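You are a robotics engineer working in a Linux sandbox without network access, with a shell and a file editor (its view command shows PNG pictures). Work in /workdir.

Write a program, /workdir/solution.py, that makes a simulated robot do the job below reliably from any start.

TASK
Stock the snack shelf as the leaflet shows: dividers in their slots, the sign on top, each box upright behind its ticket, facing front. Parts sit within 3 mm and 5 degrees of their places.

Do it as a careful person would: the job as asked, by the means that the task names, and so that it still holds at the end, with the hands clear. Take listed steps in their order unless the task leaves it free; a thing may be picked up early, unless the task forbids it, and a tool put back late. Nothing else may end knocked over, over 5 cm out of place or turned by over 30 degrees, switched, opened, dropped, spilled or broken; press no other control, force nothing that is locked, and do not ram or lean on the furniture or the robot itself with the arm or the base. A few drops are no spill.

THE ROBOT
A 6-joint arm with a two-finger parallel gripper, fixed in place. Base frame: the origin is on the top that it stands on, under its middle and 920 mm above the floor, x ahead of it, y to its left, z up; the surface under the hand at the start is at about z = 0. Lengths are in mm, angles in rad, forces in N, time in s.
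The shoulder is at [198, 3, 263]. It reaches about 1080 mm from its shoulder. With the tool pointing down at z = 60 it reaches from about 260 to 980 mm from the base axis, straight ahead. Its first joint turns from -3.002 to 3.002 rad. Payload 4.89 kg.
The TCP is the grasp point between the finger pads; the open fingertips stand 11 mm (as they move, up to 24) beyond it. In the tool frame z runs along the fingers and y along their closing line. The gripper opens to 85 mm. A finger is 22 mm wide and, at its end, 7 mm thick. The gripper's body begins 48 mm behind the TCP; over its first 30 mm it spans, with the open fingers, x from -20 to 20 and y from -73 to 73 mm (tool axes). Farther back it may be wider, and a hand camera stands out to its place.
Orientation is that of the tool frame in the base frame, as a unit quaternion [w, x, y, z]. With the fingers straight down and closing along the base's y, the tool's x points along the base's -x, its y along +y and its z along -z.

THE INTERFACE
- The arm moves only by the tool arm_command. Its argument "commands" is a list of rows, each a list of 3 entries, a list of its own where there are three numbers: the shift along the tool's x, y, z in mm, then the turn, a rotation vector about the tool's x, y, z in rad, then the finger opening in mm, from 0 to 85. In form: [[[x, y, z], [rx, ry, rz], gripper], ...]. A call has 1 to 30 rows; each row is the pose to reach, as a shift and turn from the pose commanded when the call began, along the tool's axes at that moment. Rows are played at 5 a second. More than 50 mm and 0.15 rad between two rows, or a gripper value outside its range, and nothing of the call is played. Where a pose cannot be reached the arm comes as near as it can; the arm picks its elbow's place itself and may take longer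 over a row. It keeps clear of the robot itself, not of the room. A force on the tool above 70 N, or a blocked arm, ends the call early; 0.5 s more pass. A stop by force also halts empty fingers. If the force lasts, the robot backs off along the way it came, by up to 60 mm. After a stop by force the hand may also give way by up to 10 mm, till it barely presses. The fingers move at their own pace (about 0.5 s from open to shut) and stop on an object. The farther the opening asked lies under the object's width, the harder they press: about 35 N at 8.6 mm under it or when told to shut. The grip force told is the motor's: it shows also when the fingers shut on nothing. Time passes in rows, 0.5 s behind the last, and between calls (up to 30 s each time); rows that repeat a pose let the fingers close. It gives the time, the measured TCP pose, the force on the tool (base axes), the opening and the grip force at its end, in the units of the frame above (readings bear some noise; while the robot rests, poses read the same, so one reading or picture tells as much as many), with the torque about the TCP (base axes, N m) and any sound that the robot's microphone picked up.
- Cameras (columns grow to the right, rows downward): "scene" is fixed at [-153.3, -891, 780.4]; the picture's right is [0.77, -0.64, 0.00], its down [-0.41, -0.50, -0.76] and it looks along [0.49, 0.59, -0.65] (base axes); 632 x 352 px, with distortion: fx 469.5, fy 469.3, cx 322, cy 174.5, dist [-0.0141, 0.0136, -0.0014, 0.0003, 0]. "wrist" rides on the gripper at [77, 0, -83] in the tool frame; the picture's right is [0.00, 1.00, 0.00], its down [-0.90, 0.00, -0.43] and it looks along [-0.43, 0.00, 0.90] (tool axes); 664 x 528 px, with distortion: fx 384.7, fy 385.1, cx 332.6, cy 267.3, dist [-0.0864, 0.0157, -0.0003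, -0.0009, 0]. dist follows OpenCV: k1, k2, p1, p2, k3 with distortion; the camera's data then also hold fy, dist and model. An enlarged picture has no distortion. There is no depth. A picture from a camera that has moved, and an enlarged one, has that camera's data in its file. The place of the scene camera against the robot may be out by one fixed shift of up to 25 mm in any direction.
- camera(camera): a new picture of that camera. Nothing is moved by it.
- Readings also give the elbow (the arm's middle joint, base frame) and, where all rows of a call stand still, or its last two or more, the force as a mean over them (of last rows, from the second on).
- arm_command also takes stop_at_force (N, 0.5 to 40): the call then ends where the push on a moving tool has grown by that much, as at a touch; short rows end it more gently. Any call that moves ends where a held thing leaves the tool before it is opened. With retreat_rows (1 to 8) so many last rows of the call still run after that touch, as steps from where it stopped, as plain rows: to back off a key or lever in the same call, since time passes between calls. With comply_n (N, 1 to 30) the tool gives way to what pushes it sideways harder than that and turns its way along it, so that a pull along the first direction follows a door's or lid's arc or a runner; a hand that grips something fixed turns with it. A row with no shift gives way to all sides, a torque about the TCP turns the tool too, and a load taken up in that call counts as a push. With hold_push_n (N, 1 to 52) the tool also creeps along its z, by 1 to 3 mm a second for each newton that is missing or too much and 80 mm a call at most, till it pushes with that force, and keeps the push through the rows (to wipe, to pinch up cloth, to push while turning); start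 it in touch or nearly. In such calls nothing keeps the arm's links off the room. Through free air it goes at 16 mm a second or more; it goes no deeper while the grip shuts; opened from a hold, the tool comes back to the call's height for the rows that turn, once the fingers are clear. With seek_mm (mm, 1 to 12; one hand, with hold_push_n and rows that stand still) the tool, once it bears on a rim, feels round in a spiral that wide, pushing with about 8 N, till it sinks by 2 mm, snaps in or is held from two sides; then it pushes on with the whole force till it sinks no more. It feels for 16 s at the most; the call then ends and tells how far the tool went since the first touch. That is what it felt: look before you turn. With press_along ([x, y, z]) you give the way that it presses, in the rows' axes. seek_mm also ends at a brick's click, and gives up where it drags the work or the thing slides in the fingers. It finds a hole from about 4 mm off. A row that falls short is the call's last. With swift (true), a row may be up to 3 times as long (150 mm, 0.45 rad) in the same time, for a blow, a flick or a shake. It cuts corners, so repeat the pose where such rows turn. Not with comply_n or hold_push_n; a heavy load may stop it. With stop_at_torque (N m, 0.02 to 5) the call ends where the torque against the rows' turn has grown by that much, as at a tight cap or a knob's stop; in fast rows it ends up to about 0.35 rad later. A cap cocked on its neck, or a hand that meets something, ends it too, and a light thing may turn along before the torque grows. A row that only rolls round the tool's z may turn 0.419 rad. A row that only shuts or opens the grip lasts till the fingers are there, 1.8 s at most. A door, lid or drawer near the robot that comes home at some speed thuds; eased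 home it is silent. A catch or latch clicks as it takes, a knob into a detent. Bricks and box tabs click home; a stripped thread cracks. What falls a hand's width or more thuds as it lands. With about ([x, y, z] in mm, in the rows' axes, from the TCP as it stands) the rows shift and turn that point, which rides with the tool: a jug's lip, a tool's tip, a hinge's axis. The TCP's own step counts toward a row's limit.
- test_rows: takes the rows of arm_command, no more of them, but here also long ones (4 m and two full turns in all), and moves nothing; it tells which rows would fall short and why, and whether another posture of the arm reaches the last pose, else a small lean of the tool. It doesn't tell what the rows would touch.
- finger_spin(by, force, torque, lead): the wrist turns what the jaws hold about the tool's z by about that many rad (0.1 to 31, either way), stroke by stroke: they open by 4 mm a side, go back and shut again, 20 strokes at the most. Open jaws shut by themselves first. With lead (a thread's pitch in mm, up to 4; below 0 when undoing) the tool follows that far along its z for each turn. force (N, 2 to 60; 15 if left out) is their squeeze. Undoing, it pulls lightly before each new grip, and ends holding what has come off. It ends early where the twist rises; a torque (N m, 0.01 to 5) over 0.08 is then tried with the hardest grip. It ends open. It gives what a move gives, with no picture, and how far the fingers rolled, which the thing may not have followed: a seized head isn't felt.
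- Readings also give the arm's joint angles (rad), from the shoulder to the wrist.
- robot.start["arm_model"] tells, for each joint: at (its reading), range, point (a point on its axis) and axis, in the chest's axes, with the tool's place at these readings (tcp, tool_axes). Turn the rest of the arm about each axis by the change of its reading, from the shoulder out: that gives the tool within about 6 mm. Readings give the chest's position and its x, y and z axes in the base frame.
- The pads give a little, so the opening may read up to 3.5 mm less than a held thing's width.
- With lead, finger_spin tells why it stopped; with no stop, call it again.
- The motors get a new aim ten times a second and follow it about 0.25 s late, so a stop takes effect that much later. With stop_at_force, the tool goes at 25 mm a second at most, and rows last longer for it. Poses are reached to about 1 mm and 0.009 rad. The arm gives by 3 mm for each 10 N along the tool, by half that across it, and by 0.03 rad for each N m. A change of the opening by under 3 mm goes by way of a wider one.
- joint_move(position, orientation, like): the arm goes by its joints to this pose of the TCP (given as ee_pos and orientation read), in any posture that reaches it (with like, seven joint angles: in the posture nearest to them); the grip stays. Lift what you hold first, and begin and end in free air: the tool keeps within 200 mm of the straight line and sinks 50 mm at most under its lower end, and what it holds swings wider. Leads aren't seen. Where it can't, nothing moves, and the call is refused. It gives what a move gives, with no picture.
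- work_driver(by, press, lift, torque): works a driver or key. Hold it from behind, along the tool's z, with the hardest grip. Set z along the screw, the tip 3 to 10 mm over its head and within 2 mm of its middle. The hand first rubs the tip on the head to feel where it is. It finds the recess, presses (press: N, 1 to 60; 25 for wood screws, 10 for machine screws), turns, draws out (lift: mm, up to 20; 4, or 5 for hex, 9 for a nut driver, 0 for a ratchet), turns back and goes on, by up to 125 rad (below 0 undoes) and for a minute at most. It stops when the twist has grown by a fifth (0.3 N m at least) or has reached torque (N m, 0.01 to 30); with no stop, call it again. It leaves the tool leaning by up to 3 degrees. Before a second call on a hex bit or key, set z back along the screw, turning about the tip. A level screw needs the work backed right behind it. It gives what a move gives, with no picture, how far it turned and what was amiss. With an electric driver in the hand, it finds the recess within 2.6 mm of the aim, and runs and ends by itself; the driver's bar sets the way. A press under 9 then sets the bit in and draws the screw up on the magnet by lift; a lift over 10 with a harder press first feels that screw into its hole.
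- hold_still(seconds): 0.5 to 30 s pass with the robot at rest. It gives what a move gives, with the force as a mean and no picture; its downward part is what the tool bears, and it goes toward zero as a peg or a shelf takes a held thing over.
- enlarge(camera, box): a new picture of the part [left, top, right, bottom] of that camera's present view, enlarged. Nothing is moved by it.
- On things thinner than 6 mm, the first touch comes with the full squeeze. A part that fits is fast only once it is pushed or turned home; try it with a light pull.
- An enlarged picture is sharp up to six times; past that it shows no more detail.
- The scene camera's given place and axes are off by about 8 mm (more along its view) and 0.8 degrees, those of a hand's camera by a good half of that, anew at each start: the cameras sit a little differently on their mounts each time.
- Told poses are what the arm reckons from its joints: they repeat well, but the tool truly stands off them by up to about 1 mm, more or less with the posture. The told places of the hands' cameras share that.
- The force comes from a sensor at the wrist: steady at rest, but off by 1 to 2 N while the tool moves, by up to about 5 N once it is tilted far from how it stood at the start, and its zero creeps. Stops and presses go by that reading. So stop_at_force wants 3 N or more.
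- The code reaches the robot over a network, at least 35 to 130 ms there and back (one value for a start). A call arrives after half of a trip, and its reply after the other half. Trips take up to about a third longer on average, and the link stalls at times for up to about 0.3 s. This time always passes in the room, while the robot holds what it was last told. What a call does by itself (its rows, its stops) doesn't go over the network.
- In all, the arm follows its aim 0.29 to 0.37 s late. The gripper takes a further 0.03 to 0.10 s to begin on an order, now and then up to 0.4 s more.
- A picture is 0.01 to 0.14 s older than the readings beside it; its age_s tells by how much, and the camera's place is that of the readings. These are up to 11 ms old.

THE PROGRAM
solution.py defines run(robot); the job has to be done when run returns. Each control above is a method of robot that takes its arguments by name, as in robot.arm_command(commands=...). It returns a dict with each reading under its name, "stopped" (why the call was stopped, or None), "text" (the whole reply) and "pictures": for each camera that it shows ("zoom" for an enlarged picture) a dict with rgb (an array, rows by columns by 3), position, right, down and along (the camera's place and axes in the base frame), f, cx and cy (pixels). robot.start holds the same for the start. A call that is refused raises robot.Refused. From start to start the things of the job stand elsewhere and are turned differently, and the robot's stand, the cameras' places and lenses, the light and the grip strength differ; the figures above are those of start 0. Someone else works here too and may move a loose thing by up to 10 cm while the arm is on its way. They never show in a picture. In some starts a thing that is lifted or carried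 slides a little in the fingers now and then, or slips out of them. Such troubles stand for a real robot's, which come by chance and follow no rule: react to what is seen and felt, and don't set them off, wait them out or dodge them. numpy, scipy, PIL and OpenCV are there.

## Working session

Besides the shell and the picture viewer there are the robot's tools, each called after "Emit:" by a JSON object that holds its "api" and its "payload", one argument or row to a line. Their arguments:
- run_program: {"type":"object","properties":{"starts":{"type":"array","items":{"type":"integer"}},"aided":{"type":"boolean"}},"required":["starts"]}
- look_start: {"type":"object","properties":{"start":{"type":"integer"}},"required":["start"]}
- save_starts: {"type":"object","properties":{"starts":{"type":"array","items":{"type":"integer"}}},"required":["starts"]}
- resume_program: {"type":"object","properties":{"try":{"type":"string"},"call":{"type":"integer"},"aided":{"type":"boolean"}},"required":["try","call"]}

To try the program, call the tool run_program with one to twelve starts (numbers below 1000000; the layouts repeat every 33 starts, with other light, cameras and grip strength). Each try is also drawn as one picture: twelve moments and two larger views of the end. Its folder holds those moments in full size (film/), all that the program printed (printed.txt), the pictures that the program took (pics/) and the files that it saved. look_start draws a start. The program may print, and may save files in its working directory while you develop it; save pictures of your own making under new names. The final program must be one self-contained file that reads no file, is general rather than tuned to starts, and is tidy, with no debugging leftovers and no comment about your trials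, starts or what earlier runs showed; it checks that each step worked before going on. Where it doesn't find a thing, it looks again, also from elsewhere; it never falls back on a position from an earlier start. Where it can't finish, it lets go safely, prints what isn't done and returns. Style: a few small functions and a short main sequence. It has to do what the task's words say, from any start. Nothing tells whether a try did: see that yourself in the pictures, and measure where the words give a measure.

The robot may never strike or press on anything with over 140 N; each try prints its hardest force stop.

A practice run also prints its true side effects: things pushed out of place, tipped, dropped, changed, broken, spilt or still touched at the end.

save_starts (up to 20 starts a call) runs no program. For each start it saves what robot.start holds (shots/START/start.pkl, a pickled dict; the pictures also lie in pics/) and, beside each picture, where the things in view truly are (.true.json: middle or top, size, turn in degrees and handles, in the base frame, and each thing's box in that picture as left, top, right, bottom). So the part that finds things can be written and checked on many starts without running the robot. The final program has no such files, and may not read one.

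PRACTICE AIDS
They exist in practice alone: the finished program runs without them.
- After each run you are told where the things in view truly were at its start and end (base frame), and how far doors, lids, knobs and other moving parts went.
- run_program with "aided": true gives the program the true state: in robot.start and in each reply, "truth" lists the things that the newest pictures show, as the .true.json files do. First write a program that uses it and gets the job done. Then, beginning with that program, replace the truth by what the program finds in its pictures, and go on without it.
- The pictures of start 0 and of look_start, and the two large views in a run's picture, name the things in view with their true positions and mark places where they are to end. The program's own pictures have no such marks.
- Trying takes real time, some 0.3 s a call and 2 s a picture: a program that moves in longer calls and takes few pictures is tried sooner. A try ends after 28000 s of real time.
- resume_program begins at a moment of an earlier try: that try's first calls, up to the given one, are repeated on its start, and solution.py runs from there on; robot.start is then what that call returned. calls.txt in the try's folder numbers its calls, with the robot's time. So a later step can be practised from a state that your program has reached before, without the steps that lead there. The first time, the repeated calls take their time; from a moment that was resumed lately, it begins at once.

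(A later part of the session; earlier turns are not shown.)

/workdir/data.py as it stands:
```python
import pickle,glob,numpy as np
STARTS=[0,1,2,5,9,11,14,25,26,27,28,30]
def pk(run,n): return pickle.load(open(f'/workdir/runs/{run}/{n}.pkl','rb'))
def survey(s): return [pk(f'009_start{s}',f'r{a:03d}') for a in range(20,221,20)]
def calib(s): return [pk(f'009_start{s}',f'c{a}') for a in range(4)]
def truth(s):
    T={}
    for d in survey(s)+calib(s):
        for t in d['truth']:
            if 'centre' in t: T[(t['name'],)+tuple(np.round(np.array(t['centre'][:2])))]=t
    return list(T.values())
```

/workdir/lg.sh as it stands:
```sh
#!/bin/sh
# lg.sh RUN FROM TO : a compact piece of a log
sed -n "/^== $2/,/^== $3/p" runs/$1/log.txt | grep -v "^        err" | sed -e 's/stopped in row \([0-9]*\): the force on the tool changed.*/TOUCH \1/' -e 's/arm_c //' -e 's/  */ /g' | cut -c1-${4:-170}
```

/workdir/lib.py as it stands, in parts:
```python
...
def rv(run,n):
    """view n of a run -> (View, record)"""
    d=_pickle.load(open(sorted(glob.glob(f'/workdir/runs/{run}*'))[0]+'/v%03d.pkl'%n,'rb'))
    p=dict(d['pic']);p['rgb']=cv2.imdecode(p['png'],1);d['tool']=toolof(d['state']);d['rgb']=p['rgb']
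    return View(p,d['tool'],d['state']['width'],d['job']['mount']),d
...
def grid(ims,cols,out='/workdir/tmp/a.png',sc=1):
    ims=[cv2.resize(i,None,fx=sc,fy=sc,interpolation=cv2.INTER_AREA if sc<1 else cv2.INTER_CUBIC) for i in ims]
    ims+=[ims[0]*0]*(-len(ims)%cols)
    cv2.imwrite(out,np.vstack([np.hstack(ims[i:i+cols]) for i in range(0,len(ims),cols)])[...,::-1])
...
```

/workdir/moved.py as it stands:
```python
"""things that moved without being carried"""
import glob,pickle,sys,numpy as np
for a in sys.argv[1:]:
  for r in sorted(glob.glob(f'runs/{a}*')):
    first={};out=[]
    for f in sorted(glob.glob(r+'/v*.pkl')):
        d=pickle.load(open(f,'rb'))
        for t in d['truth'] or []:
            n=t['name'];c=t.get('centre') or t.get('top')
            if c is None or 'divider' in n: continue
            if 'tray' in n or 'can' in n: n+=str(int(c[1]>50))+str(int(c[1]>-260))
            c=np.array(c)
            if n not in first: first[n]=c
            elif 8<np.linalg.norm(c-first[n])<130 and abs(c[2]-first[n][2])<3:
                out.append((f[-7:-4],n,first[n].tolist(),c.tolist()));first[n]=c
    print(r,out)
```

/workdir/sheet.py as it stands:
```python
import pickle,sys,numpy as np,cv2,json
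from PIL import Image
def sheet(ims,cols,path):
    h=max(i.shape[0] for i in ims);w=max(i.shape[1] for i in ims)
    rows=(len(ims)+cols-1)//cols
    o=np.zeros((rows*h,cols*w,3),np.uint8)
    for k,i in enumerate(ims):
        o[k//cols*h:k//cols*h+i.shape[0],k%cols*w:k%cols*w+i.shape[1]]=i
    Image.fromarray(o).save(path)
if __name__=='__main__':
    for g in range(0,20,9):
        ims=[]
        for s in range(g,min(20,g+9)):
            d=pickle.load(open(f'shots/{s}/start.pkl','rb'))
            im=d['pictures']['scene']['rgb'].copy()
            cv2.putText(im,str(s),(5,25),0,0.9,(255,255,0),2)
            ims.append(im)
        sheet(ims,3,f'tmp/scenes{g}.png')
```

Emit:
{"api": "run_program", "payload": {
  "starts": [1,15,16,17,18,19,20,21],
  "aided": true
}}

```text
start 1: the program ran to its end; ended at 958 s after 611 calls; force stops 0; side effects: none; picture: runs/022_start1/film.png
truly, at the start (base frame, mm): stepped snack shelf middle [277.0, 185.0, 56.0], turned -49.0 degrees; gummy box middle [-52.0, 458.0, 34.0], turned -40.0 degrees; shelf divider middle [3.0, 409.0, 30.0], turned -42.0 degrees; mint box middle [89.0, 428.0, 39.0], turned -41.0 degrees; shelf divider middle [25.0, 389.0, 30.0], turned -42.0 degrees; toffee box middle [129.0, 480.0, 37.0], turned -123.0 degrees; shelf divider middle [502.0, -96.0, 30.0], turned -43.0 degrees; fig roll box middle [513.0, -8.0, 41.0], turned -46.0 degrees; shelf divider middle [480.0, -76.0, 30.0], turned -43.0 degrees; almond box middle [597.0, -85.0, 38.0], turned -42.0 degrees; pretzel box middle [69.0, 557.0, 54.0], turned 150.0 degrees; shelf divider middle [48.0, 368.0, 30.0], turned -42.0 degrees; wafer box middle [-2.0, 493.0, 52.0], turned -71.0 degrees; shelf divider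 middle [70.0, 348.0, 30.0], turned -42.0 degrees; cocoa box middle [646.0, -32.0, 56.0], turned -41.0 degrees; shelf divider middle [458.0, -55.0, 30.0], turned -43.0 degrees
truly, at the end (base frame, mm): stepped snack shelf middle [277.0, 185.0, 56.0], turned -49.0 degrees; gummy box middle [126.0, 281.0, 52.0], turned -49.0 degrees; shelf divider middle [146.0, 254.0, 34.0], turned 131.0 degrees; mint box middle [377.0, 375.0, 35.0], turned -49.0 degrees; toffee box middle [226.0, 161.0, 55.0], turned -50.0 degrees; fig roll box middle [283.0, 95.0, 59.0], turned -49.0 degrees; almond box middle [340.0, 28.0, 56.0], turned -50.0 degrees; pretzel box middle [163.0, 289.0, 103.0], turned -50.0 degrees; wafer box middle [248.0, 252.0, 126.0], turned -49.0 degrees; cocoa box middle [301.0, 192.0, 130.0], turned -49.0 degrees; oat box middle [347.0, 136.0, 124.0], turned -49.0 degrees; cheese bite box middle [395.0, 78.0, 128.0], turned -50.0 degrees; header sign middle [330.0, 230.0, 159.0], turned -50.0 degrees; stock tray middle [60.0, 479.0, 14.0], turned -42.0 degrees; snack bar middle [141.0, 71.0, 11.0], turned -40.0 degrees; cookie box middle [506.0, 634.0, 407.0], turned 19.0 degrees
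front divider 2: there is no way there
mints: it does not go in
mints: it does not go in
mints: it does not go in
Not done: ['mints']

start 15: the program ran to its end; ended at 977 s after 573 calls; force stops 0; side effects: none; picture: runs/022_start15/film.png
truly, at the start (base frame, mm): stepped snack shelf middle [350.0, -30.0, 56.0], turned -92.0 degrees; gummy box middle [316.0, 382.0, 34.0], turned 77.0 degrees; shelf divider middle [313.0, 322.0, 30.0], turned -87.0 degrees; mint box middle [387.0, 275.0, 39.0], turned -86.0 degrees; shelf divider middle [314.0, 292.0, 30.0], turned -87.0 degrees; toffee box middle [459.0, 279.0, 37.0], turned -85.0 degrees; shelf divider middle [271.0, -406.0, 30.0], turned -91.0 degrees; fig roll box middle [344.0, -356.0, 41.0], turned -94.0 degrees; shelf divider middle [271.0, -376.0, 30.0], turned -91.0 degrees; almond box middle [342.0, -470.0, 38.0], turned -90.0 degrees; pretzel box middle [453.0, 393.0, 54.0], turned -88.0 degrees; shelf divider middle [316.0, 262.0, 30.0], turned -87.0 degrees; wafer box middle [381.0, 389.0, 52.0], turned -90.0 degrees; shelf divider middle [317.0, 232.0, 30.0], turned -87.0 degrees; cocoa box middle [414.0, -471.0, 56.0], turned -89.0 degrees; shelf divider middle [272.0, -346.0, 30.0], turned -91.0 degrees
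truly, at the end (base frame, mm): stepped snack shelf middle [350.0, -30.0, 56.0], turned -92.0 degrees; gummy box middle [305.0, 143.0, 52.0], turned -92.0 degrees; mint box middle [552.0, 45.0, 35.0], turned -91.0 degrees; toffee box middle [298.0, -13.0, 55.0], turned -92.0 degrees; shelf divider middle [374.0, 73.0, 90.0], turned 88.0 degrees; fig roll box middle [293.0, -99.0, 59.0], turned -92.0 degrees; shelf divider middle [372.0, -1.0, 90.0], turned 88.0 degrees; almond box middle [292.0, -187.0, 56.0], turned -92.0 degrees; pretzel box middle [337.0, 124.0, 103.0], turned -93.0 degrees; shelf divider middle [298.0, 23.0, 34.0], turned 88.0 degrees; wafer box middle [374.0, 36.0, 126.0], turned -92.0 degrees; cocoa box middle [371.0, -42.0, 130.0], turned -92.0 degrees; oat box middle [369.0, -113.0, 124.0], turned -92.0 degrees; cheese bite box middle [366.0, -188.0, 128.0], turned -92.0 degrees; header sign middle [418.0, -32.0, 159.0], turned -92.0 degrees; snack shelf leaflet middle [581.0, -397.0, 133.0], turned -88.0 degrees
mints: it does not go in
mints: it does not go in
mints: it does not go in
Not done: ['mints']

start 16: the program ran to its end; ended at 920 s after 558 calls; force stops 0; side effects: none; picture: runs/022_start16/film.png
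truly, at the start (base frame, mm): stepped snack shelf middle [344.0, 34.0, 56.0], turned -82.0 degrees; gummy box middle [302.0, 484.0, 34.0], turned -95.0 degrees; shelf divider middle [293.0, 411.0, 30.0], turned -97.0 degrees; mint box middle [358.0, 351.0, 39.0], turned -96.0 degrees; shelf divider middle [289.0, 381.0, 30.0], turned -97.0 degrees; toffee box middle [441.0, 322.0, 37.0], turned 55.0 degrees; shelf divider middle [280.0, -316.0, 30.0], turned -88.0 degrees; fig roll box middle [350.0, -262.0, 41.0], turned -91.0 degrees; shelf divider middle [279.0, -286.0, 30.0], turned -88.0 degrees; almond box middle [354.0, -376.0, 38.0], turned -87.0 degrees; pretzel box middle [443.0, 456.0, 54.0], turned -98.0 degrees; shelf divider middle [285.0, 351.0, 30.0], turned -97.0 degrees; wafer box middle [372.0, 464.0, 52.0], turned -100.0 degrees; shelf divider middle [282.0, 321.0, 30.0], turned -97.0 degrees; cocoa box middle [426.0, -374.0, 56.0], turned -86.0 degrees; shelf divider middle [278.0, -256.0, 30.0], turned -88.0 degrees
truly, at the end (base frame, mm): stepped snack shelf middle [344.0, 34.0, 56.0], turned -82.0 degrees; shelf divider middle [307.0, -93.0, 34.0], turned -82.0 degrees; mint box middle [277.0, 120.0, 57.0], turned -82.0 degrees; toffee box middle [289.0, 43.0, 55.0], turned -81.0 degrees; fig roll box middle [300.0, -46.0, 75.0], turned -79.0 degrees; almond box middle [484.0, -72.0, 34.0], turned -82.0 degrees; pretzel box middle [343.0, 187.0, 128.0], turned -82.0 degrees; wafer box middle [355.0, 102.0, 126.0], turned -82.0 degrees; cocoa box middle [368.0, 26.0, 130.0], turned -82.0 degrees; oat box middle [377.0, -44.0, 124.0], turned -82.0 degrees; cheese bite box middle [387.0, -119.0, 128.0], turned -82.0 degrees; header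 sign middle [411.0, 44.0, 159.0], turned -82.0 degrees; shortbread box middle [183.0, -475.0, 38.0], turned -87.0 degrees; sponge middle [170.0, -295.0, 16.0]; can of soup middle [78.0, -590.0, 55.0], turned -70.0 degrees; stock tray middle [347.0, -320.0, 8.0], turned -88.0 degrees
almonds: it does not go in
almonds: stopped in row 13: the force on the tool changed by as much as was asked; the commanded pose now lies on the row's line, as far along as the tool got
almonds: stopped in row 12: the force on the tool changed by as much as was asked; the commanded pose now lies on the row's line, as far along as the tool got
Not done: ['almonds']

start 17: the program ran to its end; ended at 1010 s after 567 calls; force stops 0; side effects: none; picture: runs/022_start17/film.png
truly, at the start (base frame, mm): stepped snack shelf middle [364.0, 26.0, 56.0], turned -84.0 degrees; gummy box middle [234.0, 468.0, 34.0], turned -84.0 degrees; shelf divider middle [239.0, 394.0, 30.0], turned -86.0 degrees; mint box middle [314.0, 348.0, 39.0], turned -85.0 degrees; shelf divider middle [240.0, 364.0, 30.0], turned -86.0 degrees; toffee box middle [385.0, 352.0, 37.0], turned -84.0 degrees; shelf divider middle [293.0, -335.0, 30.0], turned -89.0 degrees; fig roll box middle [364.0, -282.0, 41.0], turned -92.0 degrees; shelf divider middle [292.0, -305.0, 30.0], turned -89.0 degrees; almond box middle [367.0, -396.0, 38.0], turned -88.0 degrees; pretzel box middle [378.0, 466.0, 54.0], turned -87.0 degrees; shelf divider middle [242.0, 334.0, 30.0], turned -86.0 degrees; wafer box middle [319.0, 469.0, 52.0], turned 112.0 degrees; shelf divider middle [244.0, 304.0, 30.0], turned -86.0 degrees; cocoa box middle [439.0, -395.0, 56.0], turned -87.0 degrees; shelf divider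 middle [292.0, -275.0, 30.0], turned -89.0 degrees
truly, at the end (base frame, mm): stepped snack shelf middle [364.0, 26.0, 56.0], turned -84.0 degrees; gummy box middle [293.0, 189.0, 52.0], turned -85.0 degrees; shelf divider middle [304.0, 72.0, 34.0], turned 96.0 degrees; mint box middle [301.0, 115.0, 57.0], turned -85.0 degrees; toffee box middle [309.0, 33.0, 55.0], turned -85.0 degrees; fig roll box middle [317.0, -52.0, 59.0], turned -85.0 degrees; shelf divider middle [295.0, 158.0, 34.0], turned 96.0 degrees; almond box middle [325.0, -139.0, 56.0], turned -84.0 degrees; shelf divider middle [388.0, -23.0, 90.0], turned 96.0 degrees; shelf divider middle [311.0, -3.0, 34.0], turned 96.0 degrees; oat box middle [393.0, -53.0, 124.0], turned -84.0 degrees; shelf divider middle [394.0, -85.0, 90.0], turned -85.0 degrees; cheese bite box middle [399.0, -129.0, 128.0], turned -85.0 degrees; header sign middle [434.0, 32.0, 159.0], turned -84.0 degrees; can of tuna middle [167.0, -145.0, 19.0], turned -90.0 degrees; stock tray middle [360.0, -340.0, 8.0], turned -89.0 degrees
back divider 4: it does not go in
Not done: []

start 18: the program ran to its end; ended at 834 s after 491 calls; force stops 2, the hardest at 70 N; side effects: none; picture: runs/022_start18/film.png
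truly, at the start (base frame, mm): stepped snack shelf middle [345.0, 35.0, 56.0], turned -86.0 degrees; gummy box middle [285.0, 455.0, 34.0], turned -79.0 degrees; shelf divider middle [296.0, 382.0, 30.0], turned -81.0 degrees; mint box middle [375.0, 343.0, 39.0], turned -80.0 degrees; shelf divider middle [301.0, 353.0, 30.0], turned -81.0 degrees; toffee box middle [444.0, 339.0, 37.0], turned -120.0 degrees; shelf divider middle [284.0, -308.0, 30.0], turned -94.0 degrees; fig roll box middle [373.0, -256.0, 41.0], turned 99.0 degrees; shelf divider middle [286.0, -278.0, 30.0], turned -94.0 degrees; almond box middle [351.0, -376.0, 38.0], turned -93.0 degrees; pretzel box middle [428.0, 467.0, 54.0], turned -82.0 degrees; shelf divider middle [306.0, 323.0, 30.0], turned -81.0 degrees; wafer box middle [357.0, 456.0, 52.0], turned -84.0 degrees; shelf divider middle [311.0, 293.0, 30.0], turned -81.0 degrees; cocoa box middle [422.0, -382.0, 56.0], turned -92.0 degrees; shelf divider middle [288.0, -248.0, 30.0], turned -94.0 degrees
truly, at the end (base frame, mm): stepped snack shelf middle [345.0, 35.0, 56.0], turned -86.0 degrees; gummy box middle [278.0, 199.0, 52.0], turned -86.0 degrees; shelf divider middle [299.0, -88.0, 34.0], turned 94.0 degrees; mint box middle [285.0, 126.0, 57.0], turned -86.0 degrees; toffee box middle [289.0, 45.0, 55.0], turned -86.0 degrees; fig roll box middle [296.0, -41.0, 59.0], turned -86.0 degrees; almond box middle [300.0, -129.0, 56.0], turned -86.0 degrees; pretzel box middle [353.0, 187.0, 128.0], turned -86.0 degrees; shelf divider middle [370.0, -14.0, 90.0], turned 94.0 degrees; wafer box middle [360.0, 102.0, 126.0], turned -86.0 degrees; shelf divider middle [292.0, 8.0, 34.0], turned 94.0 degrees; cocoa box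 middle [366.0, 25.0, 130.0], turned -86.0 degrees; oat box middle [372.0, -46.0, 124.0], turned -86.0 degrees; shelf divider middle [374.0, -77.0, 90.0], turned 94.0 degrees; cheese bite box middle [376.0, -121.0, 128.0], turned -85.0 degrees; header sign middle [413.0, 40.0, 159.0], turned -86.0 degrees
gummies: stopped in row 7: the force on the tool passed its limit at 70 N (the readings are from after the stop); the commanded pose is now the measured one
gummies: there is no way to take it
gummies: there is no way to take it
Not done: ['gummies']

start 19: the program ran to its end; ended at 787 s after 484 calls; force stops 1, the hardest at 70 N; side effects: none; picture: runs/022_start19/film.png
truly, at the start (base frame, mm): stepped snack shelf middle [383.0, 18.0, 56.0], turned -93.0 degrees; gummy box middle [218.0, 434.0, 34.0], turned 24.0 degrees; shelf divider middle [229.0, 383.0, 30.0], turned -83.0 degrees; mint box middle [307.0, 341.0, 39.0], turned -82.0 degrees; shelf divider middle [233.0, 353.0, 30.0], turned -83.0 degrees; toffee box middle [378.0, 350.0, 37.0], turned -81.0 degrees; shelf divider middle [292.0, -320.0, 30.0], turned -90.0 degrees; fig roll box middle [364.0, -269.0, 41.0], turned -93.0 degrees; shelf divider middle [292.0, -290.0, 30.0], turned -90.0 degrees; almond box middle [364.0, -383.0, 38.0], turned -89.0 degrees; pretzel box middle [365.0, 463.0, 54.0], turned -84.0 degrees; shelf divider middle [237.0, 323.0, 30.0], turned -83.0 degrees; wafer box middle [293.0, 454.0, 52.0], turned -86.0 degrees; shelf divider middle [240.0, 294.0, 30.0], turned -83.0 degrees; cocoa box middle [436.0, -383.0, 56.0], turned -88.0 degrees; shelf divider middle [292.0, -260.0, 30.0], turned -90.0 degrees
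truly, at the end (base frame, mm): stepped snack shelf middle [383.0, 18.0, 56.0], turned -93.0 degrees; gummy box middle [339.0, 190.0, 52.0], turned -94.0 degrees; mint box middle [337.0, 116.0, 57.0], turned -94.0 degrees; shelf divider middle [401.0, -34.0, 90.0], turned 87.0 degrees; toffee box middle [331.0, 40.0, 57.0], turned -95.0 degrees; shelf divider middle [328.0, -2.0, 34.0], turned 87.0 degrees; fig roll box middle [322.0, -47.0, 75.0], turned -95.0 degrees; almond box middle [319.0, -140.0, 56.0], turned -94.0 degrees; pretzel box middle [413.0, 167.0, 128.0], turned -94.0 degrees; shelf divider middle [405.0, 46.0, 90.0], turned 86.0 degrees; wafer box middle [409.0, 83.0, 126.0], turned -94.0 degrees; shelf divider middle [333.0, 74.0, 34.0], turned 86.0 degrees; cocoa box middle [405.0, 6.0, 130.0], turned -94.0 degrees; shelf divider middle [398.0, -97.0, 90.0], turned 87.0 degrees; oat box middle [400.0, -67.0, 124.0], turned -94.0 degrees; cheese bite box middle [395.0, -140.0, 128.0], turned -94.0 degrees
fig rolls: stopped in row 7: the force on the tool passed its limit at 70 N (the readings are from after the stop); the commanded pose is now the measured one
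fig rolls: there is no way to take it
fig rolls: there is no way to take it
Not done: ['fig rolls']

start 20: the program ran to its end; ended at 835 s after 479 calls; force stops 0; side effects: snack fig broken; picture: runs/022_start20/film.png
truly, at the start (base frame, mm): stepped snack shelf middle [350.0, -32.0, 56.0], turned -88.0 degrees; gummy box middle [310.0, 428.0, 34.0], turned -98.0 degrees; shelf divider middle [297.0, 355.0, 30.0], turned -100.0 degrees; mint box middle [359.0, 292.0, 39.0], turned -99.0 degrees; shelf divider middle [292.0, 325.0, 30.0], turned -100.0 degrees; toffee box middle [416.0, 292.0, 37.0], turned -98.0 degrees; shelf divider middle [287.0, -407.0, 30.0], turned -94.0 degrees; fig roll box middle [362.0, -361.0, 41.0], turned -97.0 degrees; shelf divider middle [289.0, -377.0, 30.0], turned -94.0 degrees; almond box middle [354.0, -475.0, 38.0], turned -93.0 degrees; pretzel box middle [450.0, 392.0, 54.0], turned -101.0 degrees; shelf divider middle [287.0, 296.0, 30.0], turned -100.0 degrees; wafer box middle [372.0, 417.0, 52.0], turned -60.0 degrees; shelf divider middle [282.0, 266.0, 30.0], turned -100.0 degrees; cocoa box middle [426.0, -480.0, 56.0], turned -92.0 degrees; shelf divider middle [291.0, -347.0, 30.0], turned -94.0 degrees
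truly, at the end (base frame, mm): stepped snack shelf middle [350.0, -32.0, 56.0], turned -88.0 degrees; mint box middle [292.0, 61.0, 57.0], turned -88.0 degrees; toffee box middle [295.0, -20.0, 55.0], turned -88.0 degrees; fig roll box middle [365.0, -361.0, 41.0], turned -93.0 degrees; almond box middle [302.0, -194.0, 56.0], turned -88.0 degrees; shelf divider middle [295.0, -57.0, 34.0], turned 92.0 degrees; wafer box middle [550.0, 363.0, 23.0], turned -31.0 degrees; shelf divider middle [299.0, -153.0, 34.0], turned -88.0 degrees; header sign middle [418.0, -30.0, 159.0], turned -88.0 degrees; stock tray middle [353.0, -418.0, 8.0], turned -94.0 degrees; sponge middle [170.0, -345.0, 16.0]; shortbread box middle [183.0, -525.0, 38.0], turned -87.0 degrees; can of tuna middle [167.0, -195.0, 19.0], turned -90.0 degrees; snack shelf leaflet middle [554.0, -586.0, 133.0], turned -92.0 degrees; snack bar middle [150.0, 0.0, 11.0], turned -85.0 degrees
wafers: the grasp missed
wafers: the grasp missed
wafers: the grasp missed
gummies: there is no way to take it
fig rolls: the grasp missed
gummies: there is no way to take it
fig rolls: the grasp missed
gummies: there is no way to take it
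fig rolls: the grasp missed
Not done: ['wafers', 'gummies', 'fig rolls']

start 21: the program ran to its end; ended at 802 s after 493 calls; force stops 0; side effects: none; picture: runs/022_start21/film.png
truly, at the start (base frame, mm): stepped snack shelf middle [324.0, -164.0, 56.0], turned -96.0 degrees; gummy box middle [315.0, 279.0, 34.0], turned -95.0 degrees; shelf divider middle [306.0, 205.0, 30.0], turned -97.0 degrees; mint box middle [371.0, 146.0, 39.0], turned -96.0 degrees; shelf divider middle [302.0, 175.0, 30.0], turned -97.0 degrees; toffee box middle [443.0, 137.0, 37.0], turned -95.0 degrees; shelf divider middle [280.0, -532.0, 30.0], turned -84.0 degrees; fig roll box middle [346.0, -474.0, 41.0], turned -87.0 degrees; shelf divider middle [277.0, -502.0, 30.0], turned -84.0 degrees; almond box middle [358.0, -587.0, 38.0], turned -83.0 degrees; pretzel box middle [457.0, 250.0, 54.0], turned -98.0 degrees; shelf divider middle [299.0, 146.0, 30.0], turned -97.0 degrees; wafer box middle [385.0, 259.0, 52.0], turned -100.0 degrees; shelf divider middle [295.0, 116.0, 30.0], turned -97.0 degrees; cocoa box middle [430.0, -580.0, 56.0], turned -82.0 degrees; shelf divider middle [274.0, -473.0, 30.0], turned -84.0 degrees
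truly, at the end (base frame, mm): stepped snack shelf middle [324.0, -164.0, 56.0], turned -96.0 degrees; shelf divider middle [257.0, -277.0, 34.0], turned -96.0 degrees; toffee box middle [271.0, -145.0, 55.0], turned -96.0 degrees; shelf divider middle [276.0, -107.0, 34.0], turned 84.0 degrees; fig roll box middle [259.0, -230.0, 59.0], turned -96.0 degrees; shelf divider middle [339.0, -217.0, 90.0], turned 84.0 degrees; almond box middle [252.0, -317.0, 56.0], turned -96.0 degrees; wafer box middle [352.0, -100.0, 126.0], turned -96.0 degrees; cocoa box middle [343.0, -177.0, 130.0], turned -96.0 degrees; oat box middle [336.0, -248.0, 124.0], turned -96.0 degrees; cheese bite box middle [326.0, -323.0, 128.0], turned -96.0 degrees; header sign middle [392.0, -171.0, 159.0], turned -96.0 degrees; can of tuna middle [167.0, -345.0, 19.0], turned -90.0 degrees; sponge middle [170.0, -495.0, 16.0]; snack bar middle [150.0, -150.0, 11.0], turned -85.0 degrees; stock tray middle [347.0, -531.0, 8.0], turned -84.0 degrees
Not done: []
```

```bash
cd /workdir; python3 rep.py 022 | cut -c1-1300; python3 moved.py 022 | cut -c1-400
```

```text
022_start1 | bd2 v19 hold(-0,-3,0 m0.78) SEEK[-1.2, 1.4, -13.8] miss(1,2,-2 p0) | fd2 v39 T8 !!there is no way there | fd3 v43 SEEK[-0.9, 1.3, -13.9] | wafers T5 flip | cocoa flip hold(2,-1,-1 m0.65) hold(2,1,6 m0.54) miss(2,6,34 p6) | mints T1 miss(1,11,90 p0) miss(1,10,90 p0) miss(1,10,89 p0) miss(-0,11,90 p0) !!it does not go in | fig ro v113 hold(0,0,-0 m0.30) hold(-0,0,-0 m0.34) hold(2,-36,2 m0.47) miss(3,-0,-36 p2) | mints v123 miss(1,11,90 p1) miss(-1,11,90 p-0) miss(0,11,89 p1) miss(0,11,89 p-0) !!it does not go in | mints v135 miss(0,10,90 p0) miss(0,11,89 p0) miss(0,12,89 p1) miss(-0,11,89 p0) !!it does not go in | ['END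 real 1384 cpu 98'] 
   unseen ['back divider 3', 'sign', 'oats', 'cheese bites'] off: [('pretzels', [-1.2, -38.7, -25.0], -1, 97), ('wafers', [-3.1, 1.5, 0.0], 0, 0), ('cocoa', [-0.6, 2.4, 0.0], 0, 0), ('gummies', [-2.3, 3.2, 0.0], 0, 0), ('mints', [16.1, 254.6, -22.0], 0, 1)]
   boxes mean [-1.11  1.36  0.  ] sd [1.23 1.14 0.  ]
022_start15 | bd1 v14 hold(0,0,0 m0.00) hold(0,0,0 m0.00) | bd3 v24 hold(0,3,0 m0.80) | sign flip ver[-0.6 -2.9  0.1] | pretze v59 hold(2,1,0 m0.47) | mints v90 miss(0,11,89 p0) miss(1,11,89 p1) shelf[-1.3 -0.1]0.51 miss(1,11,89 p1) shelf[-1.8 -0.3]0.55 miss(-0,11,90 p0) !!it does not go in | toffee v102 shelf[1.8 0.5]0.79 | fig ro v107 hold(2,-2,1 m0.51) | almond v112 hold(-1,-1,-2 m0.49) | mints v117 miss(1,11,89 p0) miss(0,10,89 p0) miss(0,10,89 p1) miss(1,11,89 p0) !!it does not go in | mints v129 miss(1,11,89 p0) miss(0,10,89 p0) miss(0,11,89 p0) miss(1,11,89 p1) !!it does not go in SOUND LEFT hold(-0,-6,-2 m0.30) | ['END real 1367 cpu 95'] 
   unseen ['back divider 4', 'sign', 'oats', 'cheese bites'] off: [('pretzels', [-1.4, -38.5, -25.0], -1, 97), ('gummies', [-2.3, 4.0, 0.0], 0, 0), ('mints', [12.8, 254.2, -22.0], 1, 0), ('toffee', [-1.2, 2.3, 0.0], 0, 0), ('almonds', [-1.2, 2.1, 0.0], 0, 0)]
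   boxes mean [-0.89  1.85  0.  ] sd [0.84 1.18 0.  ]
022_start16 | bd1 v14 hold(2,-0,0 m0.61) hold(-0,-4,0 m0.79) | bd2 v19 hold(0,0,0 m0.00) hold(0,0,0 m0.00) | bd3 v24 SEEK[0.7, 0.9, -0.5] miss(2,1,-2 p1) | bd4 v29 hold(2,1,0 m0.69) SEEK[-0.2, 1.3, -14.0] | fd1 flip hold(0,-3,0 m0.76) | fd4 v49 hold(-0,-5,0 m0.79) | sign flip ver[ 2.3 -3.3 -0. ] | pretze v59 sight[ 0. -3.  2.] | wafers T12 sight[ 3. -3. -1.] hold(-2,0,-0 m0.59) | cocoa v69 hold(1,-0,0 m0.33) | gummie flip sight[ 2. -4.  0.] hold(0,0,-0 m0.33) | mints v90 hold(1,-32,0 m0.43) miss(0,1,-32 p1) | toffee v95 hold(1,-1,0 m0.33) | fig ro v100 hold(-0,-0,-0 m0.29) hold(-0,1,0 m0.32) hold(-2,-12,-6 m0.42) miss(-3,0,-11 p-7) hold(-0,-1,-1 m0.24) hold(2,-36,2 m0.47) miss(2,1,-31 p2) | almond v107 hold(-0,-5,-0 m0.28) hold(1,-0,2 m0.54) miss(2,8,68 p2) hold(1,1,2 m0.66) miss(1,8,69 p2) hold(1,0,2 m0.70) miss(2,8,67 p1) hold(1,1,2 m0.65) miss(1,8,68 p1) !!it does not go in LEFT | almond flip spot !!stopped in row 13: the force on the tool changed b | almond v130 !!stopped in row 12: the force on the tool changed b | ['END real 1289 cpu 90'] 
   unseen ['back divider 3', 'sign', 'oats', 'cheese bites'] off: [('cocoa', [0.3, 2.3, 0.0], 0, 0), ('toffee', [-2.7, 1.6, 0.0], 1, 0), ('fig rolls', [1.4, -0.0, 16.0], 3, 28), ('almonds', [-35.4, 178.5, -22.0], 0, 0), ('front divider 3', [-0.8, 0.1, 0.0], 0, 3)]
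   boxes mean [-0.09  0.65  0.  ] sd [1.17 1.08 0.  ]
022_start17 | bd2 v19 miss(1,-0,-4 p-0) | bd3 v24 hold(2,-0,0 m0.55) | bd4 v29 hold(-1,-22,0 m0.57) hold(0,0,0 m0.00) miss(0,0,-10 p-0) hold(-0,-0,0 m0.01) miss(0,0,-9 p-0) hold(-0,-0,0 m0.02) miss(-0,0,-10 p0) hold(0,0,0 m0.00) miss(1,-0,-10 p-0) !!it does not go in hold(0,-27,0 m0.62) miss(0,1,-11 p-0) hold(0,-32,0 m0.69) miss(-1,0,-10 p0) hold(-1,-36,0 m0.66) miss(-0,0,-10 p0) hold(-1,-36,0 m0.54) miss(0,0,-10 p-0) SOUND | bd4 v40 spot T1 | fd2 v59 hold(-2,-3,0 m0.77) hold(-0,-3,0 m0.75) SEEK[-4.5, 1.2, -4.3] tugF SEEK[-4.1, 2.3, -8.1] tugF SEEK[1.5, -3.9, -5.4] tugT miss(-7,-0,17 p1) | fd4 v69 hold(-0,-3,0 m0.75) ver[ 2.3 -0.9 -0.9] | sign flip SEEK[1.6, 3.2, -26.4] miss(-3,2,-0 p-0) ver[ 1.   2.6 -0. ] | pretze v79 hold(1,-1,-2 m0.56) miss(1,0,0 p-2) | cocoa v89 hold(0,-4,-0 m0.54) | fig ro v119 hold(0,0,-0 m0.29) hold(-0,0,0 m0.34) hold(2,-36,3 m0.50) miss(2,0,-35 p3) | ['END real 1367 cpu 85'] 
   unseen ['back divider 4', 'sign', 'oats', 'cheese bites'] off: []
   boxes mean [0.44 0.37 0.  ] sd [0.81 0.73 0.  ]
022_start18 | bd1 v14 hold(-0,-3,0 m0.79) SEEK[2.5, -0.2, -25.9] miss(3,-1,-4 p-0) | bd3 v24 SEEK[1.6, 0.8, 0.1] miss(2,0,-3 p0) | bd4 v29 hold(-0,3,0 m0.78) SEEK[1.2, 0.2, -0.2] miss(2,-0,3 p1) | fd2 flip hold(-0,-16,0 m0.79) SEEK[1.5, -0.3, -25.5] miss(2,-1,-14 p-0) miss(1,-0,-10 p-0) hold(1,6,0 m0.79) miss(0,0,-8 p0) | fd3 v46 miss(0,-0,-3 p-0) | fd4 v51 hold(2,1,0 m0.73) hold(-0,-5,0 m0.80) SEEK[0.8, 0.4, -5.2] miss(2,-0,-10 p3) hold(1,6,0 m0.77) | sign v57 SEEK[0.1, 0.8, -26.1] ver[-0.  -2.9  0.1] | gummie flip hold(-0,0,0 m0.34) !!stopped in row 7: the force on the tool passed its | toffee v97 hold(-0,-4,-0 m0.66) | almond v107 hold(1,-2,1 m0.31) hold(-1,0,-0 m0.27) | ['END real 1230 cpu 88'] 
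   unseen ['back divider 4', 'sign', 'oats', 'cheese bites'] off: []
   boxes mean [ 0.51 -0.39  0.  ] sd [0.41 0.95 0.  ]
022_start19 | fd1 T1 ver[-2.   1.6 -0.6] | fd2 v39 sight[-2.  3. -1.] | fd3 flip T1 flip ver[-2.6  0.3  1.1] | sign v54 ver[-0.3 -2.9  0.1] | pretze v59 hold(1,-1,-2 m0.47) miss(1,0,1 p-2) | fig ro v99 hold(0,0,0 m0.27) hold(-0,-0,-0 m0.33) hold(-3,-13,-6 m0.42) miss(-3,-0,-12 p-6) hold(1,5,6 m0.38) hold(-1,-6,-6 m0.44) miss(-1,1,-6 p-6) hold(1,5,6 m0.40) hold(0,-16,0 m0.59) miss(0,1,-9 p-0) ver[-1.5 -4.2 -3.7] !!stopped in row 7: the force on the tool passed its | almond v108 hold(1,-2,0 m0.30) hold(1,-2,3 m0.47) miss(1,-0,-2 p3) | fig ro v113 sight[-16.   7.  -2.] !!there is no way to take it | ['END real 1138 cpu 91'] 
   unseen ['back divider 1', 'sign', 'oats', 'cheese bites'] off: [('cocoa', [-0.4, 2.4, 0.0], 0, 0), ('mints', [-0.4, 2.9, 0.0], 0, 0), ('toffee', [-4.8, 1.5, 2.0], -1, 3), ('fig rolls', [-3.0, -2.1, 16.0], -1, 26), ('front divider 2', [-1.5, 1.4, 0.0], 0, 3), ('front divider 4', [1.6, 1.2, 0.0], 1, 4)]
   boxes mean [-0.32  1.41  0.29] sd [1.96 0.91 0.7 ]
022_start20 | bd1 v14 SEEK[0.9, 1.1, -11.9] tugF SEEK[0.1, -1.6, -13.9] | bd2 v19 hold(-0,-3,0 m0.78) miss(1,-0,-4 p-0) | bd3 v24 SEEK[2.0, 0.2, -25.9] | fd2 v39 hold(2,2,0 m0.80) | fd3 v44 SEEK[2.1, -0.2, -25.9] miss(2,-0,-3 p-0) | sign flip SEEK[1.7, -0.9, -25.5] miss(0,2,0 p-0) ver[ 0.7 -3.3  0. ] | wafers v64 LEFT !!the grasp missed | wafers v80 sight[ 2. -1.  3.] !!the grasp missed | wafers v81 !!the grasp missed | gummie flip T5 !!there is no way to take it | toffee v87 sight[-1.  1.  4.] | fig ro v92 LEFT !!the grasp missed | almond v93 hold(1,-1,-2 m0.61) miss(1,0,-0 p-2) | gummie T4 !!there is no way to take it | fig ro v98 !!the grasp missed | gummie T2 !!there is no way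 to take it | fig ro v99 !!the grasp missed | ['END real 1151 cpu 95'] 
   unseen ['back divider 4', 'sign', 'oats', 'cheese bites'] off: [('wafers', [-320.3, 194.9, -103.0], 57, 86), ('gummies', [-292.2, 32.7, -18.0], -10, 0), ('fig rolls', [257.7, 55.0, -18.0], -7, 0)]
   boxes mean [-0.25  0.25  0.  ] sd [0.19 0.31 0.  ]
022_start21 | bd1 v14 hold(2,-0,0 m0.57) SEEK[1.4, 1.7, -11.7] tugF SEEK[-0.5, -1.7, -13.9] miss(2,0,-3 p-0) | bd3 v24 SEEK[1.6, 0.1, -25.7] miss(2,-0,-4 p-0) | fd2 v39 hold(-0,-5,0 m0.77) SEEK[1.6, 1.8, -11.7] tugF SEEK[0.7, -2.5, -13.9] miss(3,-1,-6 p-0) | fd4 v49 hold(-0,-4,0 m0.75) | sign flip ver[-1.8 -3.4  0. ] | pretze v59 hold(0,-3,-0 m0.70) | fig ro v99 hold(0,1,-0 m0.34) hold(-2,-7,-7 m0.41) miss(-2,0,-7 p-7) hold(2,5,6 m0.34) hold(-3,-11,-7 m0.44) miss(-3,0,-12 p-7) hold(1,5,6 m0.35) hold(-1,-7,-6 m0.44) miss(-1,-0,-6 p-6) hold(1,4,5 m0.39) hold(-0,5,4 m0.46) miss(0,-0,5 p4) ver[ 0.2 -2.9 -1.6] | almond v110 hold(4,-3,10 m0.49) miss(3,0,-2 p10) hold(-4,2,-10 m0.55) hold(1,-0,2 m0.36) miss(1,0,1 p2) | ['END real 1149 cpu 79'] 
   unseen ['back divider 1', 'sign', 'oats', 'cheese bites'] off: [('fig rolls', [1.0, -2.8, 0.0], 0, 0)]
   boxes mean [ 0.41 -0.36  0.  ] sd [0.51 1.   0.  ]
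runs/022_start1 []
runs/022_start15 []
runs/022_start16 []
runs/022_start17 []
runs/022_start18 []
runs/022_start19 []
runs/022_start20 []
runs/022_start21 []
```

```bash
cd /workdir && for r in 022_start1 022_start15; do awk '/^== /{n=$2" "$3} /TRUTH pretzel/{print n, $0}' runs/$r/log.txt | cut -c1-150; done; ./lg.sh 022_start15 "pretzels" "wafers" 150 | tail -13;  echo; ./lg.sh 022_start20 "wafers" "cocoa" 170 | head -14; ./lg.sh 022_start20 "fig" "almonds" 170 | head -14
```

```text
pretzels (69.9       TRUTH pretzel box [69.0, 556.0, 54.0] 150.0 -> [69.0, 555.0, 78.0] 151.0 0
pretzels (69.9       TRUTH pretzel box [69.0, 555.0, 78.0] 151.0 -> [193.0, 314.0, 200.0] -49.0 0
pretzels (69.9       TRUTH pretzel box [193.0, 314.0, 200.0] -49.0 -> [194.0, 313.0, 128.0] -49.0 0
gummies (-51.3       TRUTH pretzel box [194.0, 313.0, 128.0] -49.0 -> [183.0, 304.0, 127.0] -49.0 18
mints (90.1       TRUTH pretzel box [183.0, 304.0, 127.0] -49.0 -> [162.0, 286.0, 103.0] -50.0 97
pretzels (453.1       TRUTH pretzel box [454.0, 394.0, 54.0] -89.0 -> [454.0, 394.0, 79.0] -87.0 0
pretzels (453.1       TRUTH pretzel box [454.0, 394.0, 79.0] -87.0 -> [376.0, 122.0, 200.0] -92.0 1
pretzels (453.1       TRUTH pretzel box [376.0, 122.0, 200.0] -92.0 -> [376.0, 121.0, 129.0] -92.0 1
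gummies (315.8       TRUTH pretzel box [376.0, 121.0, 128.0] -92.0 -> [362.0, 121.0, 127.0] -92.0 18
mints (387.1       TRUTH pretzel box [362.0, 121.0, 127.0] -92.0 -> [335.0, 122.0, 103.0] -92.0 97
 #273 n=7 t=497 [376.1, 122.7, 211.5] F [0.3, 0.4, 0.0] w 28.8 7.6 
 #274 n=15 t=501 [376.7, 122.6, 162.3] F [0.0, 0.4, 0.6] w 28.8 8.2 
 #275 view 62
 held truth - belief [-0.7 0.4 -0.5] -92.0 1
 TRUTH pretzel box [376.0, 122.0, 200.0] -92.0 -> [376.0, 121.0, 129.0] -92.0 1
 fit check_hold [-0. -0. 0.5] match 0.48
 lower miss [ 0. 0.6 0.5 0.1 0.1 -0.1] True
 #276 n=3 t=503 [376.6, 122.6, 162.2] F [-0.3, 0.9, 1.1] w 40.1 0.0 
 #277 n=6 t=505 [376.3, 122.2, 217.3] F [-0.2, 0.2, -0.2] w 40.3 0.0 
 #279 n=2 t=506 [376.1, 120.6, 237.2] F [-0.4, 0.5, 0.4] w 60.5 0.1 
 #280 view 63
 fit verify [-2.1 0.5 1.1] [-1.6 0.6 1. ] [ -2.1 2.9 -178.5] [0.76, 0.81, 0.43]
== wafers (381.4 388.9 100.3 | -90.6) real 714 cpu 57

== wafers (370.8 415.9 100.1 | -58.9) real 765 cpu 60
 plan flip False cost 9.9 span 30 lean 9 tilt 0 tip [ 0. 0. -28.] at (370.8 415.9 100.1 | -58.9)
 #294 n=10 t=535 [370.0, 415.4, 169.2] F [0.8, -0.3, -0.5] w 60.3 0.1 
 #295 view 64
 fit sightings [-1.2 0.5 -0.6] [-1.2 0.5 -0.6] [ -3.2 2.5 -179.1] [0.63, 0.86, 0.58]
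 #296 n=2 t=537 [370.5, 417.4, 169.0] F [0.2, -0.5, 0.1] w 44.5 0.1 
 #297 n=16 t=541 [370.9, 416.4, 95.5] F [0.6, -0.3, -0.3] w 44.5 0.0 
 #298 n=3 t=543 [370.9, 416.5, 95.7] F [0.1, -0.2, -0.8] w 28.1 0.9 stopped in row 3: the held thing left the tool; the commanded pose is now the measured one 
!! TROUBLE wafers the grasp missed
 #299 n=6 t=545 [370.9, 416.6, 155.7] F [0.0, -1.1, -1.1] w 28.1 1.2 
== cocoa (424.2 -478.9 108.4 | -90.9) real 780 cpu 61
== wafers (370.7 417.2 100.2 | -59.5) real 903 cpu 68
 plan flip False cost 9.9 span 30 lean 9 tilt 0 tip [ 0. 0. -28.] at (370.7 417.2 100.2 | -59.5)
 #364 n=25 t=656 [369.4, 417.8, 239.3] F [0.4, -0.6, -0.3] w 60.8 0.2 
== fig rolls (361.4 -360.5 78.5 | -97.0) real 1053 cpu 82
 plan flip True cost 5.8 span 30 lean 7 tilt 0 tip [ 0. 0. -40.] at (361.4 -360.5 78.5 | -97.0)
 #430 n=16 t=759 [361.2, -360.7, 146.1] F [-0.5, -0.3, -0.5] w 60.3 0.1 
 #431 view 92
 fit sightings [-0.3 0.3 0.2] [-0.3 0.4 0.4] [ -2.4 1.9 -178.7] [0.74, 0.92, 0.58]
 #432 n=2 t=761 [361.6, -360.0, 146.3] F [0.4, -0.3, -0.5] w 44.5 0.0 
 #433 n=18 t=766 [362.2, -360.1, 61.4] F [0.1, -0.8, -0.3] w 44.5 0.0 
 #434 n=3 t=768 [362.2, -360.1, 61.1] F [0.4, -0.2, -0.8] w 23.1 0.0 stopped in row 3: the held thing left the tool; the commanded pose is now the measured one 
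!! TROUBLE fig rolls the grasp missed
 #435 n=6 t=769 [362.2, -360.0, 121.8] F [0.9, -0.7, -0.7] w 23.1 0.0 
== almonds (353.1 -474.0 72.3 | -93.2) real 1067 cpu 83
== fig rolls (361.9 -360.3 78.5 | -96.6) real 1114 cpu 89
 plan flip True cost 5.8 span 30 lean 7 tilt 0 tip [ 0. 0. -40.] at (361.9 -360.3 78.5 | -96.6)
 #463 n=8 t=808 [362.4, -360.1, 146.2] F [-0.3, -0.1, -0.2] w 60.1 0.0 
```

```bash
cd /workdir && ./lg.sh 022_start18 "gummies" "mints" 170 | head -34 | tail -16; ./lg.sh 022_start17 "back divider 4" "front divider 1" 150 | head -24
```

```text
 held truth - belief [-0. -0.3 -1.6] -86.0 7
 TRUTH gummy box [285.0, 456.0, 59.0] -80.0 -> [273.0, 199.0, 151.0] -86.0 7
 fit check_hold [-0.1 0. 0. ] match 0.52
 fit track_shelf [-0.1 -0.2 -0. -0. -0. 0. ] support 0.73 (343.8 34.9 0.5 | -85.9)
 #396 n=12 t=679 [271.8, 199.6, 116.6] F [-0.5, -0.5, -0.2] w 24.9 6.0 
 #397 n=15 t=683 [271.7, 199.0, 67.1] F [-0.6, -0.3, 1.4] w 24.9 5.8 TOUCH 15
 #398 view 90
 held truth - belief [-0.2 -0.1 -1.4] -86.0 6
 TRUTH gummy box [273.0, 199.0, 151.0] -86.0 -> [273.0, 199.0, 53.0] -86.0 6
 fit check_hold [-0. 0.3 0. ] match 0.34
 lower miss [ 0.3 0. 0.6 -0.2 0.2 -0. ] True
 #399 n=3 t=685 [271.7, 199.0, 67.1] F [-0.7, -0.2, 0.3] w 37.2 0.3 
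 #400 n=6 t=687 [271.4, 199.0, 122.3] F [-0.8, -0.1, -0.3] w 37.2 0.1 
 #402 n=4 t=688 [270.4, 199.0, 146.2] F [-0.6, -0.4, 0.0] w 60.4 0.3 
 #403 view 91
 TRUTH gummy box [273.0, 199.0, 53.0] -86.0 -> [278.0, 199.0, 52.0] -86.0 0
== back divider 4 (290.5 -245.4 55.6 | -179.6) real 354 cpu 47
 plan flip False cost 4.2 span 4 lean 0 tilt 0 tip [ 0. 0. -28.] at (290.5 -245.4 55.6 | -179.6)
 #112 n=25 t=192 [312.4, -266.9, 149.1] F [0.3, 0.8, -0.1] w 60.0 0.1 
 #113 n=4 t=194 [291.4, -292.7, 146.4] F [1.0, 0.5, 0.0] w 60.0 0.0 
 #114 view 29
 #116 n=3 t=195 [290.2, -244.9, 146.1] F [0.4, 0.0, 0.0] w 60.0 0.1 
 #117 view 30
 fit sightings [-1.2 0.4 1.8] [-1.1 0.4 1.9] [0.75, 0.58, 0.0]
 #118 n=2 t=197 [290.6, -245.7, 146.0] F [0.3, 0.3, -0.5] w 15.5 0.0 
 #119 n=20 t=202 [290.6, -245.6, 51.7] F [0.6, 0.4, 0.5] w 15.5 0.1 
 #120 n=3 t=203 [290.7, -245.6, 51.7] F [0.7, 0.9, 0.1] w 4.0 18.6 
 #121 n=5 t=205 [290.7, -245.5, 77.1] F [0.8, -0.1, -0.5] w 4.0 18.7 
 #122 view 31
 fit check_hold [ -0.7 -22.3 0. ] match 0.57
 #124 n=25 t=211 [375.1, -132.5, 230.8] F [0.3, -0.2, 0.4] w 4.0 18.2 
 #125 n=9 t=214 [395.1, -84.8, 197.2] F [0.6, 0.0, -0.5] w 4.0 18.7 
 #126 view 32
 fit check_hold [0. 0. 0.] match 0.00
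 fit track_shelf [ 0.3 0.1 0.1 -0. -0. 0. ] support 0.74 (363.7 25.9 0.6 | -84.5)
 #127 n=8 t=216 [396.2, -85.9, 169.3] F [0.6, -0.1, 0.1] w 4.0 18.0 
 #128 n=21 t=222 [395.8, -85.3, 124.6] F [0.1, 0.0, 0.3] w 4.0 18.1 
 lower miss [ 0.1 0.2 -10.5 0.1 -0.1 -0. ] False
 #130 n=6 t=224 [395.6, -85.3, 197.4] F [0.5, -0.1, 0.3] w 4.0 18.2 
 #131 view 33
```

```bash
cd /workdir && ./lg.sh 022_start15 "gummies" "mints" 150 | head -44 | tail -32; ./lg.sh 022_start18 "gummies" "mints" 170 | head -44 | tail -10; python3 - <<'E'
from lib import *
ims=[]
for r,n in (('022_start15',87),('022_start15',88),('022_start15',89),('022_start18',91),('022_start17',31),('022_start17',32),('022_start19',100),('022_start19',101),('022_start19',102)):
    im=rv(r,n)[1]['rgb'][::-1,::-1].copy();cv2.putText(im,r[4:]+' %d'%n,(4,22),0,.8,(255,255,0),2);ims.append(im)
grid(ims,3,sc=0.75)
E
```

```text
 #372 n=21 t=676 [316.6, 384.5, 47.3] F [0.2, 0.7, 1.5] w 43.9 0.0 
 #373 n=3 t=678 [316.6, 384.5, 47.5] F [0.4, 0.2, 1.7] w 24.7 5.7 
 #374 n=5 t=679 [316.4, 384.5, 72.1] F [0.1, 1.2, -1.2] w 24.7 5.1 
 #375 view 85
 held truth - belief [-0.4 -0.6 0. ] 77.0 0
 TRUTH gummy box [316.0, 385.0, 34.0] 76.0 -> [316.0, 384.0, 59.0] 77.0 0
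 fit check_hold [0.4 1.7 1. ] match 0.45
 #377 n=25 t=686 [317.3, 201.3, 183.4] F [-0.5, 1.0, 0.6] w 24.7 5.6 
 #378 n=10 t=688 [297.2, 141.7, 162.8] F [-0.3, 0.8, -0.4] w 24.7 5.6 
 #379 view 86
 held truth - belief [ 0.4 0.5 -2.4] -92.0 7
 TRUTH gummy box [316.0, 384.0, 59.0] 77.0 -> [299.0, 142.0, 149.0] -92.0 7
 fit check_hold [-0.3 -1. -0. ] match 0.50
 fit track_shelf [ 0.4 -0.3 -0. -0. -0. 0.1] support 0.85 (350.3 -30.3 1.1 | -92.0)
 #380 n=12 t=692 [296.4, 140.0, 117.3] F [-0.7, 1.1, 1.0] w 24.7 5.1 
 #381 n=15 t=696 [296.6, 141.5, 66.8] F [0.0, 1.1, 0.5] w 24.7 5.2 
 #382 view 87
 held truth - belief [-0.1 0.4 -1.5] -92.0 7
 TRUTH gummy box [299.0, 142.0, 149.0] -92.0 -> [298.0, 142.0, 53.0] -92.0 7
 fit check_hold [-0.2 0.7 -0. ] match 0.42
 lower miss [-1.1 0.2 0.4 -0. -0. 0.2] True
 #383 n=3 t=698 [296.6, 141.5, 66.8] F [-0.3, 1.2, 0.7] w 35.5 0.6 
 #384 n=6 t=700 [296.2, 141.2, 122.5] F [-0.3, 0.1, 1.1] w 35.5 0.1 
 #386 n=5 t=702 [294.2, 140.8, 146.1] F [0.0, 1.2, 1.1] w 60.5 0.0 
 #387 view 88
 TRUTH gummy box [298.0, 142.0, 53.0] -92.0 -> [302.0, 142.0, 52.0] -92.0 0
 fit verify [-0.2 0.2 4.2] [-0.3 0.2 4.3] [ -0.7 2.2 -176. ] [0.64, 0.76, 0.36]
 #389 n=7 t=705 [344.2, 138.6, 149.7] F [0.0, -0.3, 13.3] w 70.3 4.3 
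 #390 view 89
 TRUTH pretzel box [376.0, 121.0, 128.0] -92.0 -> [362.0, 121.0, 127.0] -92.0 18
 fit verify [-0.8 1. 0.4] [-0.9 1.1 0.5] [ -1. 3.6 -179.7] [0.68, 0.78, 0.48]
== mints (387.1 274.5 74.2 | -85.8) real 958 cpu 70
 fit verify [ 0.8 -0.5 3.9] [ 0.7 -0.4 4. ] [ 0.4 1.7 -176.6] [0.63, 0.72, 0.36]
 #405 n=7 t=690 [318.8, 202.3, 195.8] F [-1.3, 0.0, 1.5] w 60.4 0.5 stopped in row 7: the force on the tool passed its limit at 70 N (the readings are from after the stop
!! TROUBLE gummies stopped in row 7: the force on the tool passed its limit at 70 N (the readings are from after the stop); the commanded pose is now the measured one
 #406 n=7 t=692 [318.9, 202.2, 255.7] F [-0.5, -0.6, -0.9] w 60.4 0.0 
== mints (374.3 343.3 74.1 | -80.2) real 1040 cpu 72
== gummies (269.7 199.0 83.9 | -85.9) real 1218 cpu 82
!! TROUBLE gummies there is no way to take it
 #490 n=7 t=828 [292.6, -129.1, 210.0] F [-0.6, 0.2, -0.7] w 60.0 0.1 
== gummies (269.7 199.0 83.9 | -85.9) real 1224 cpu 85
!! TROUBLE gummies there is no way to take it
```

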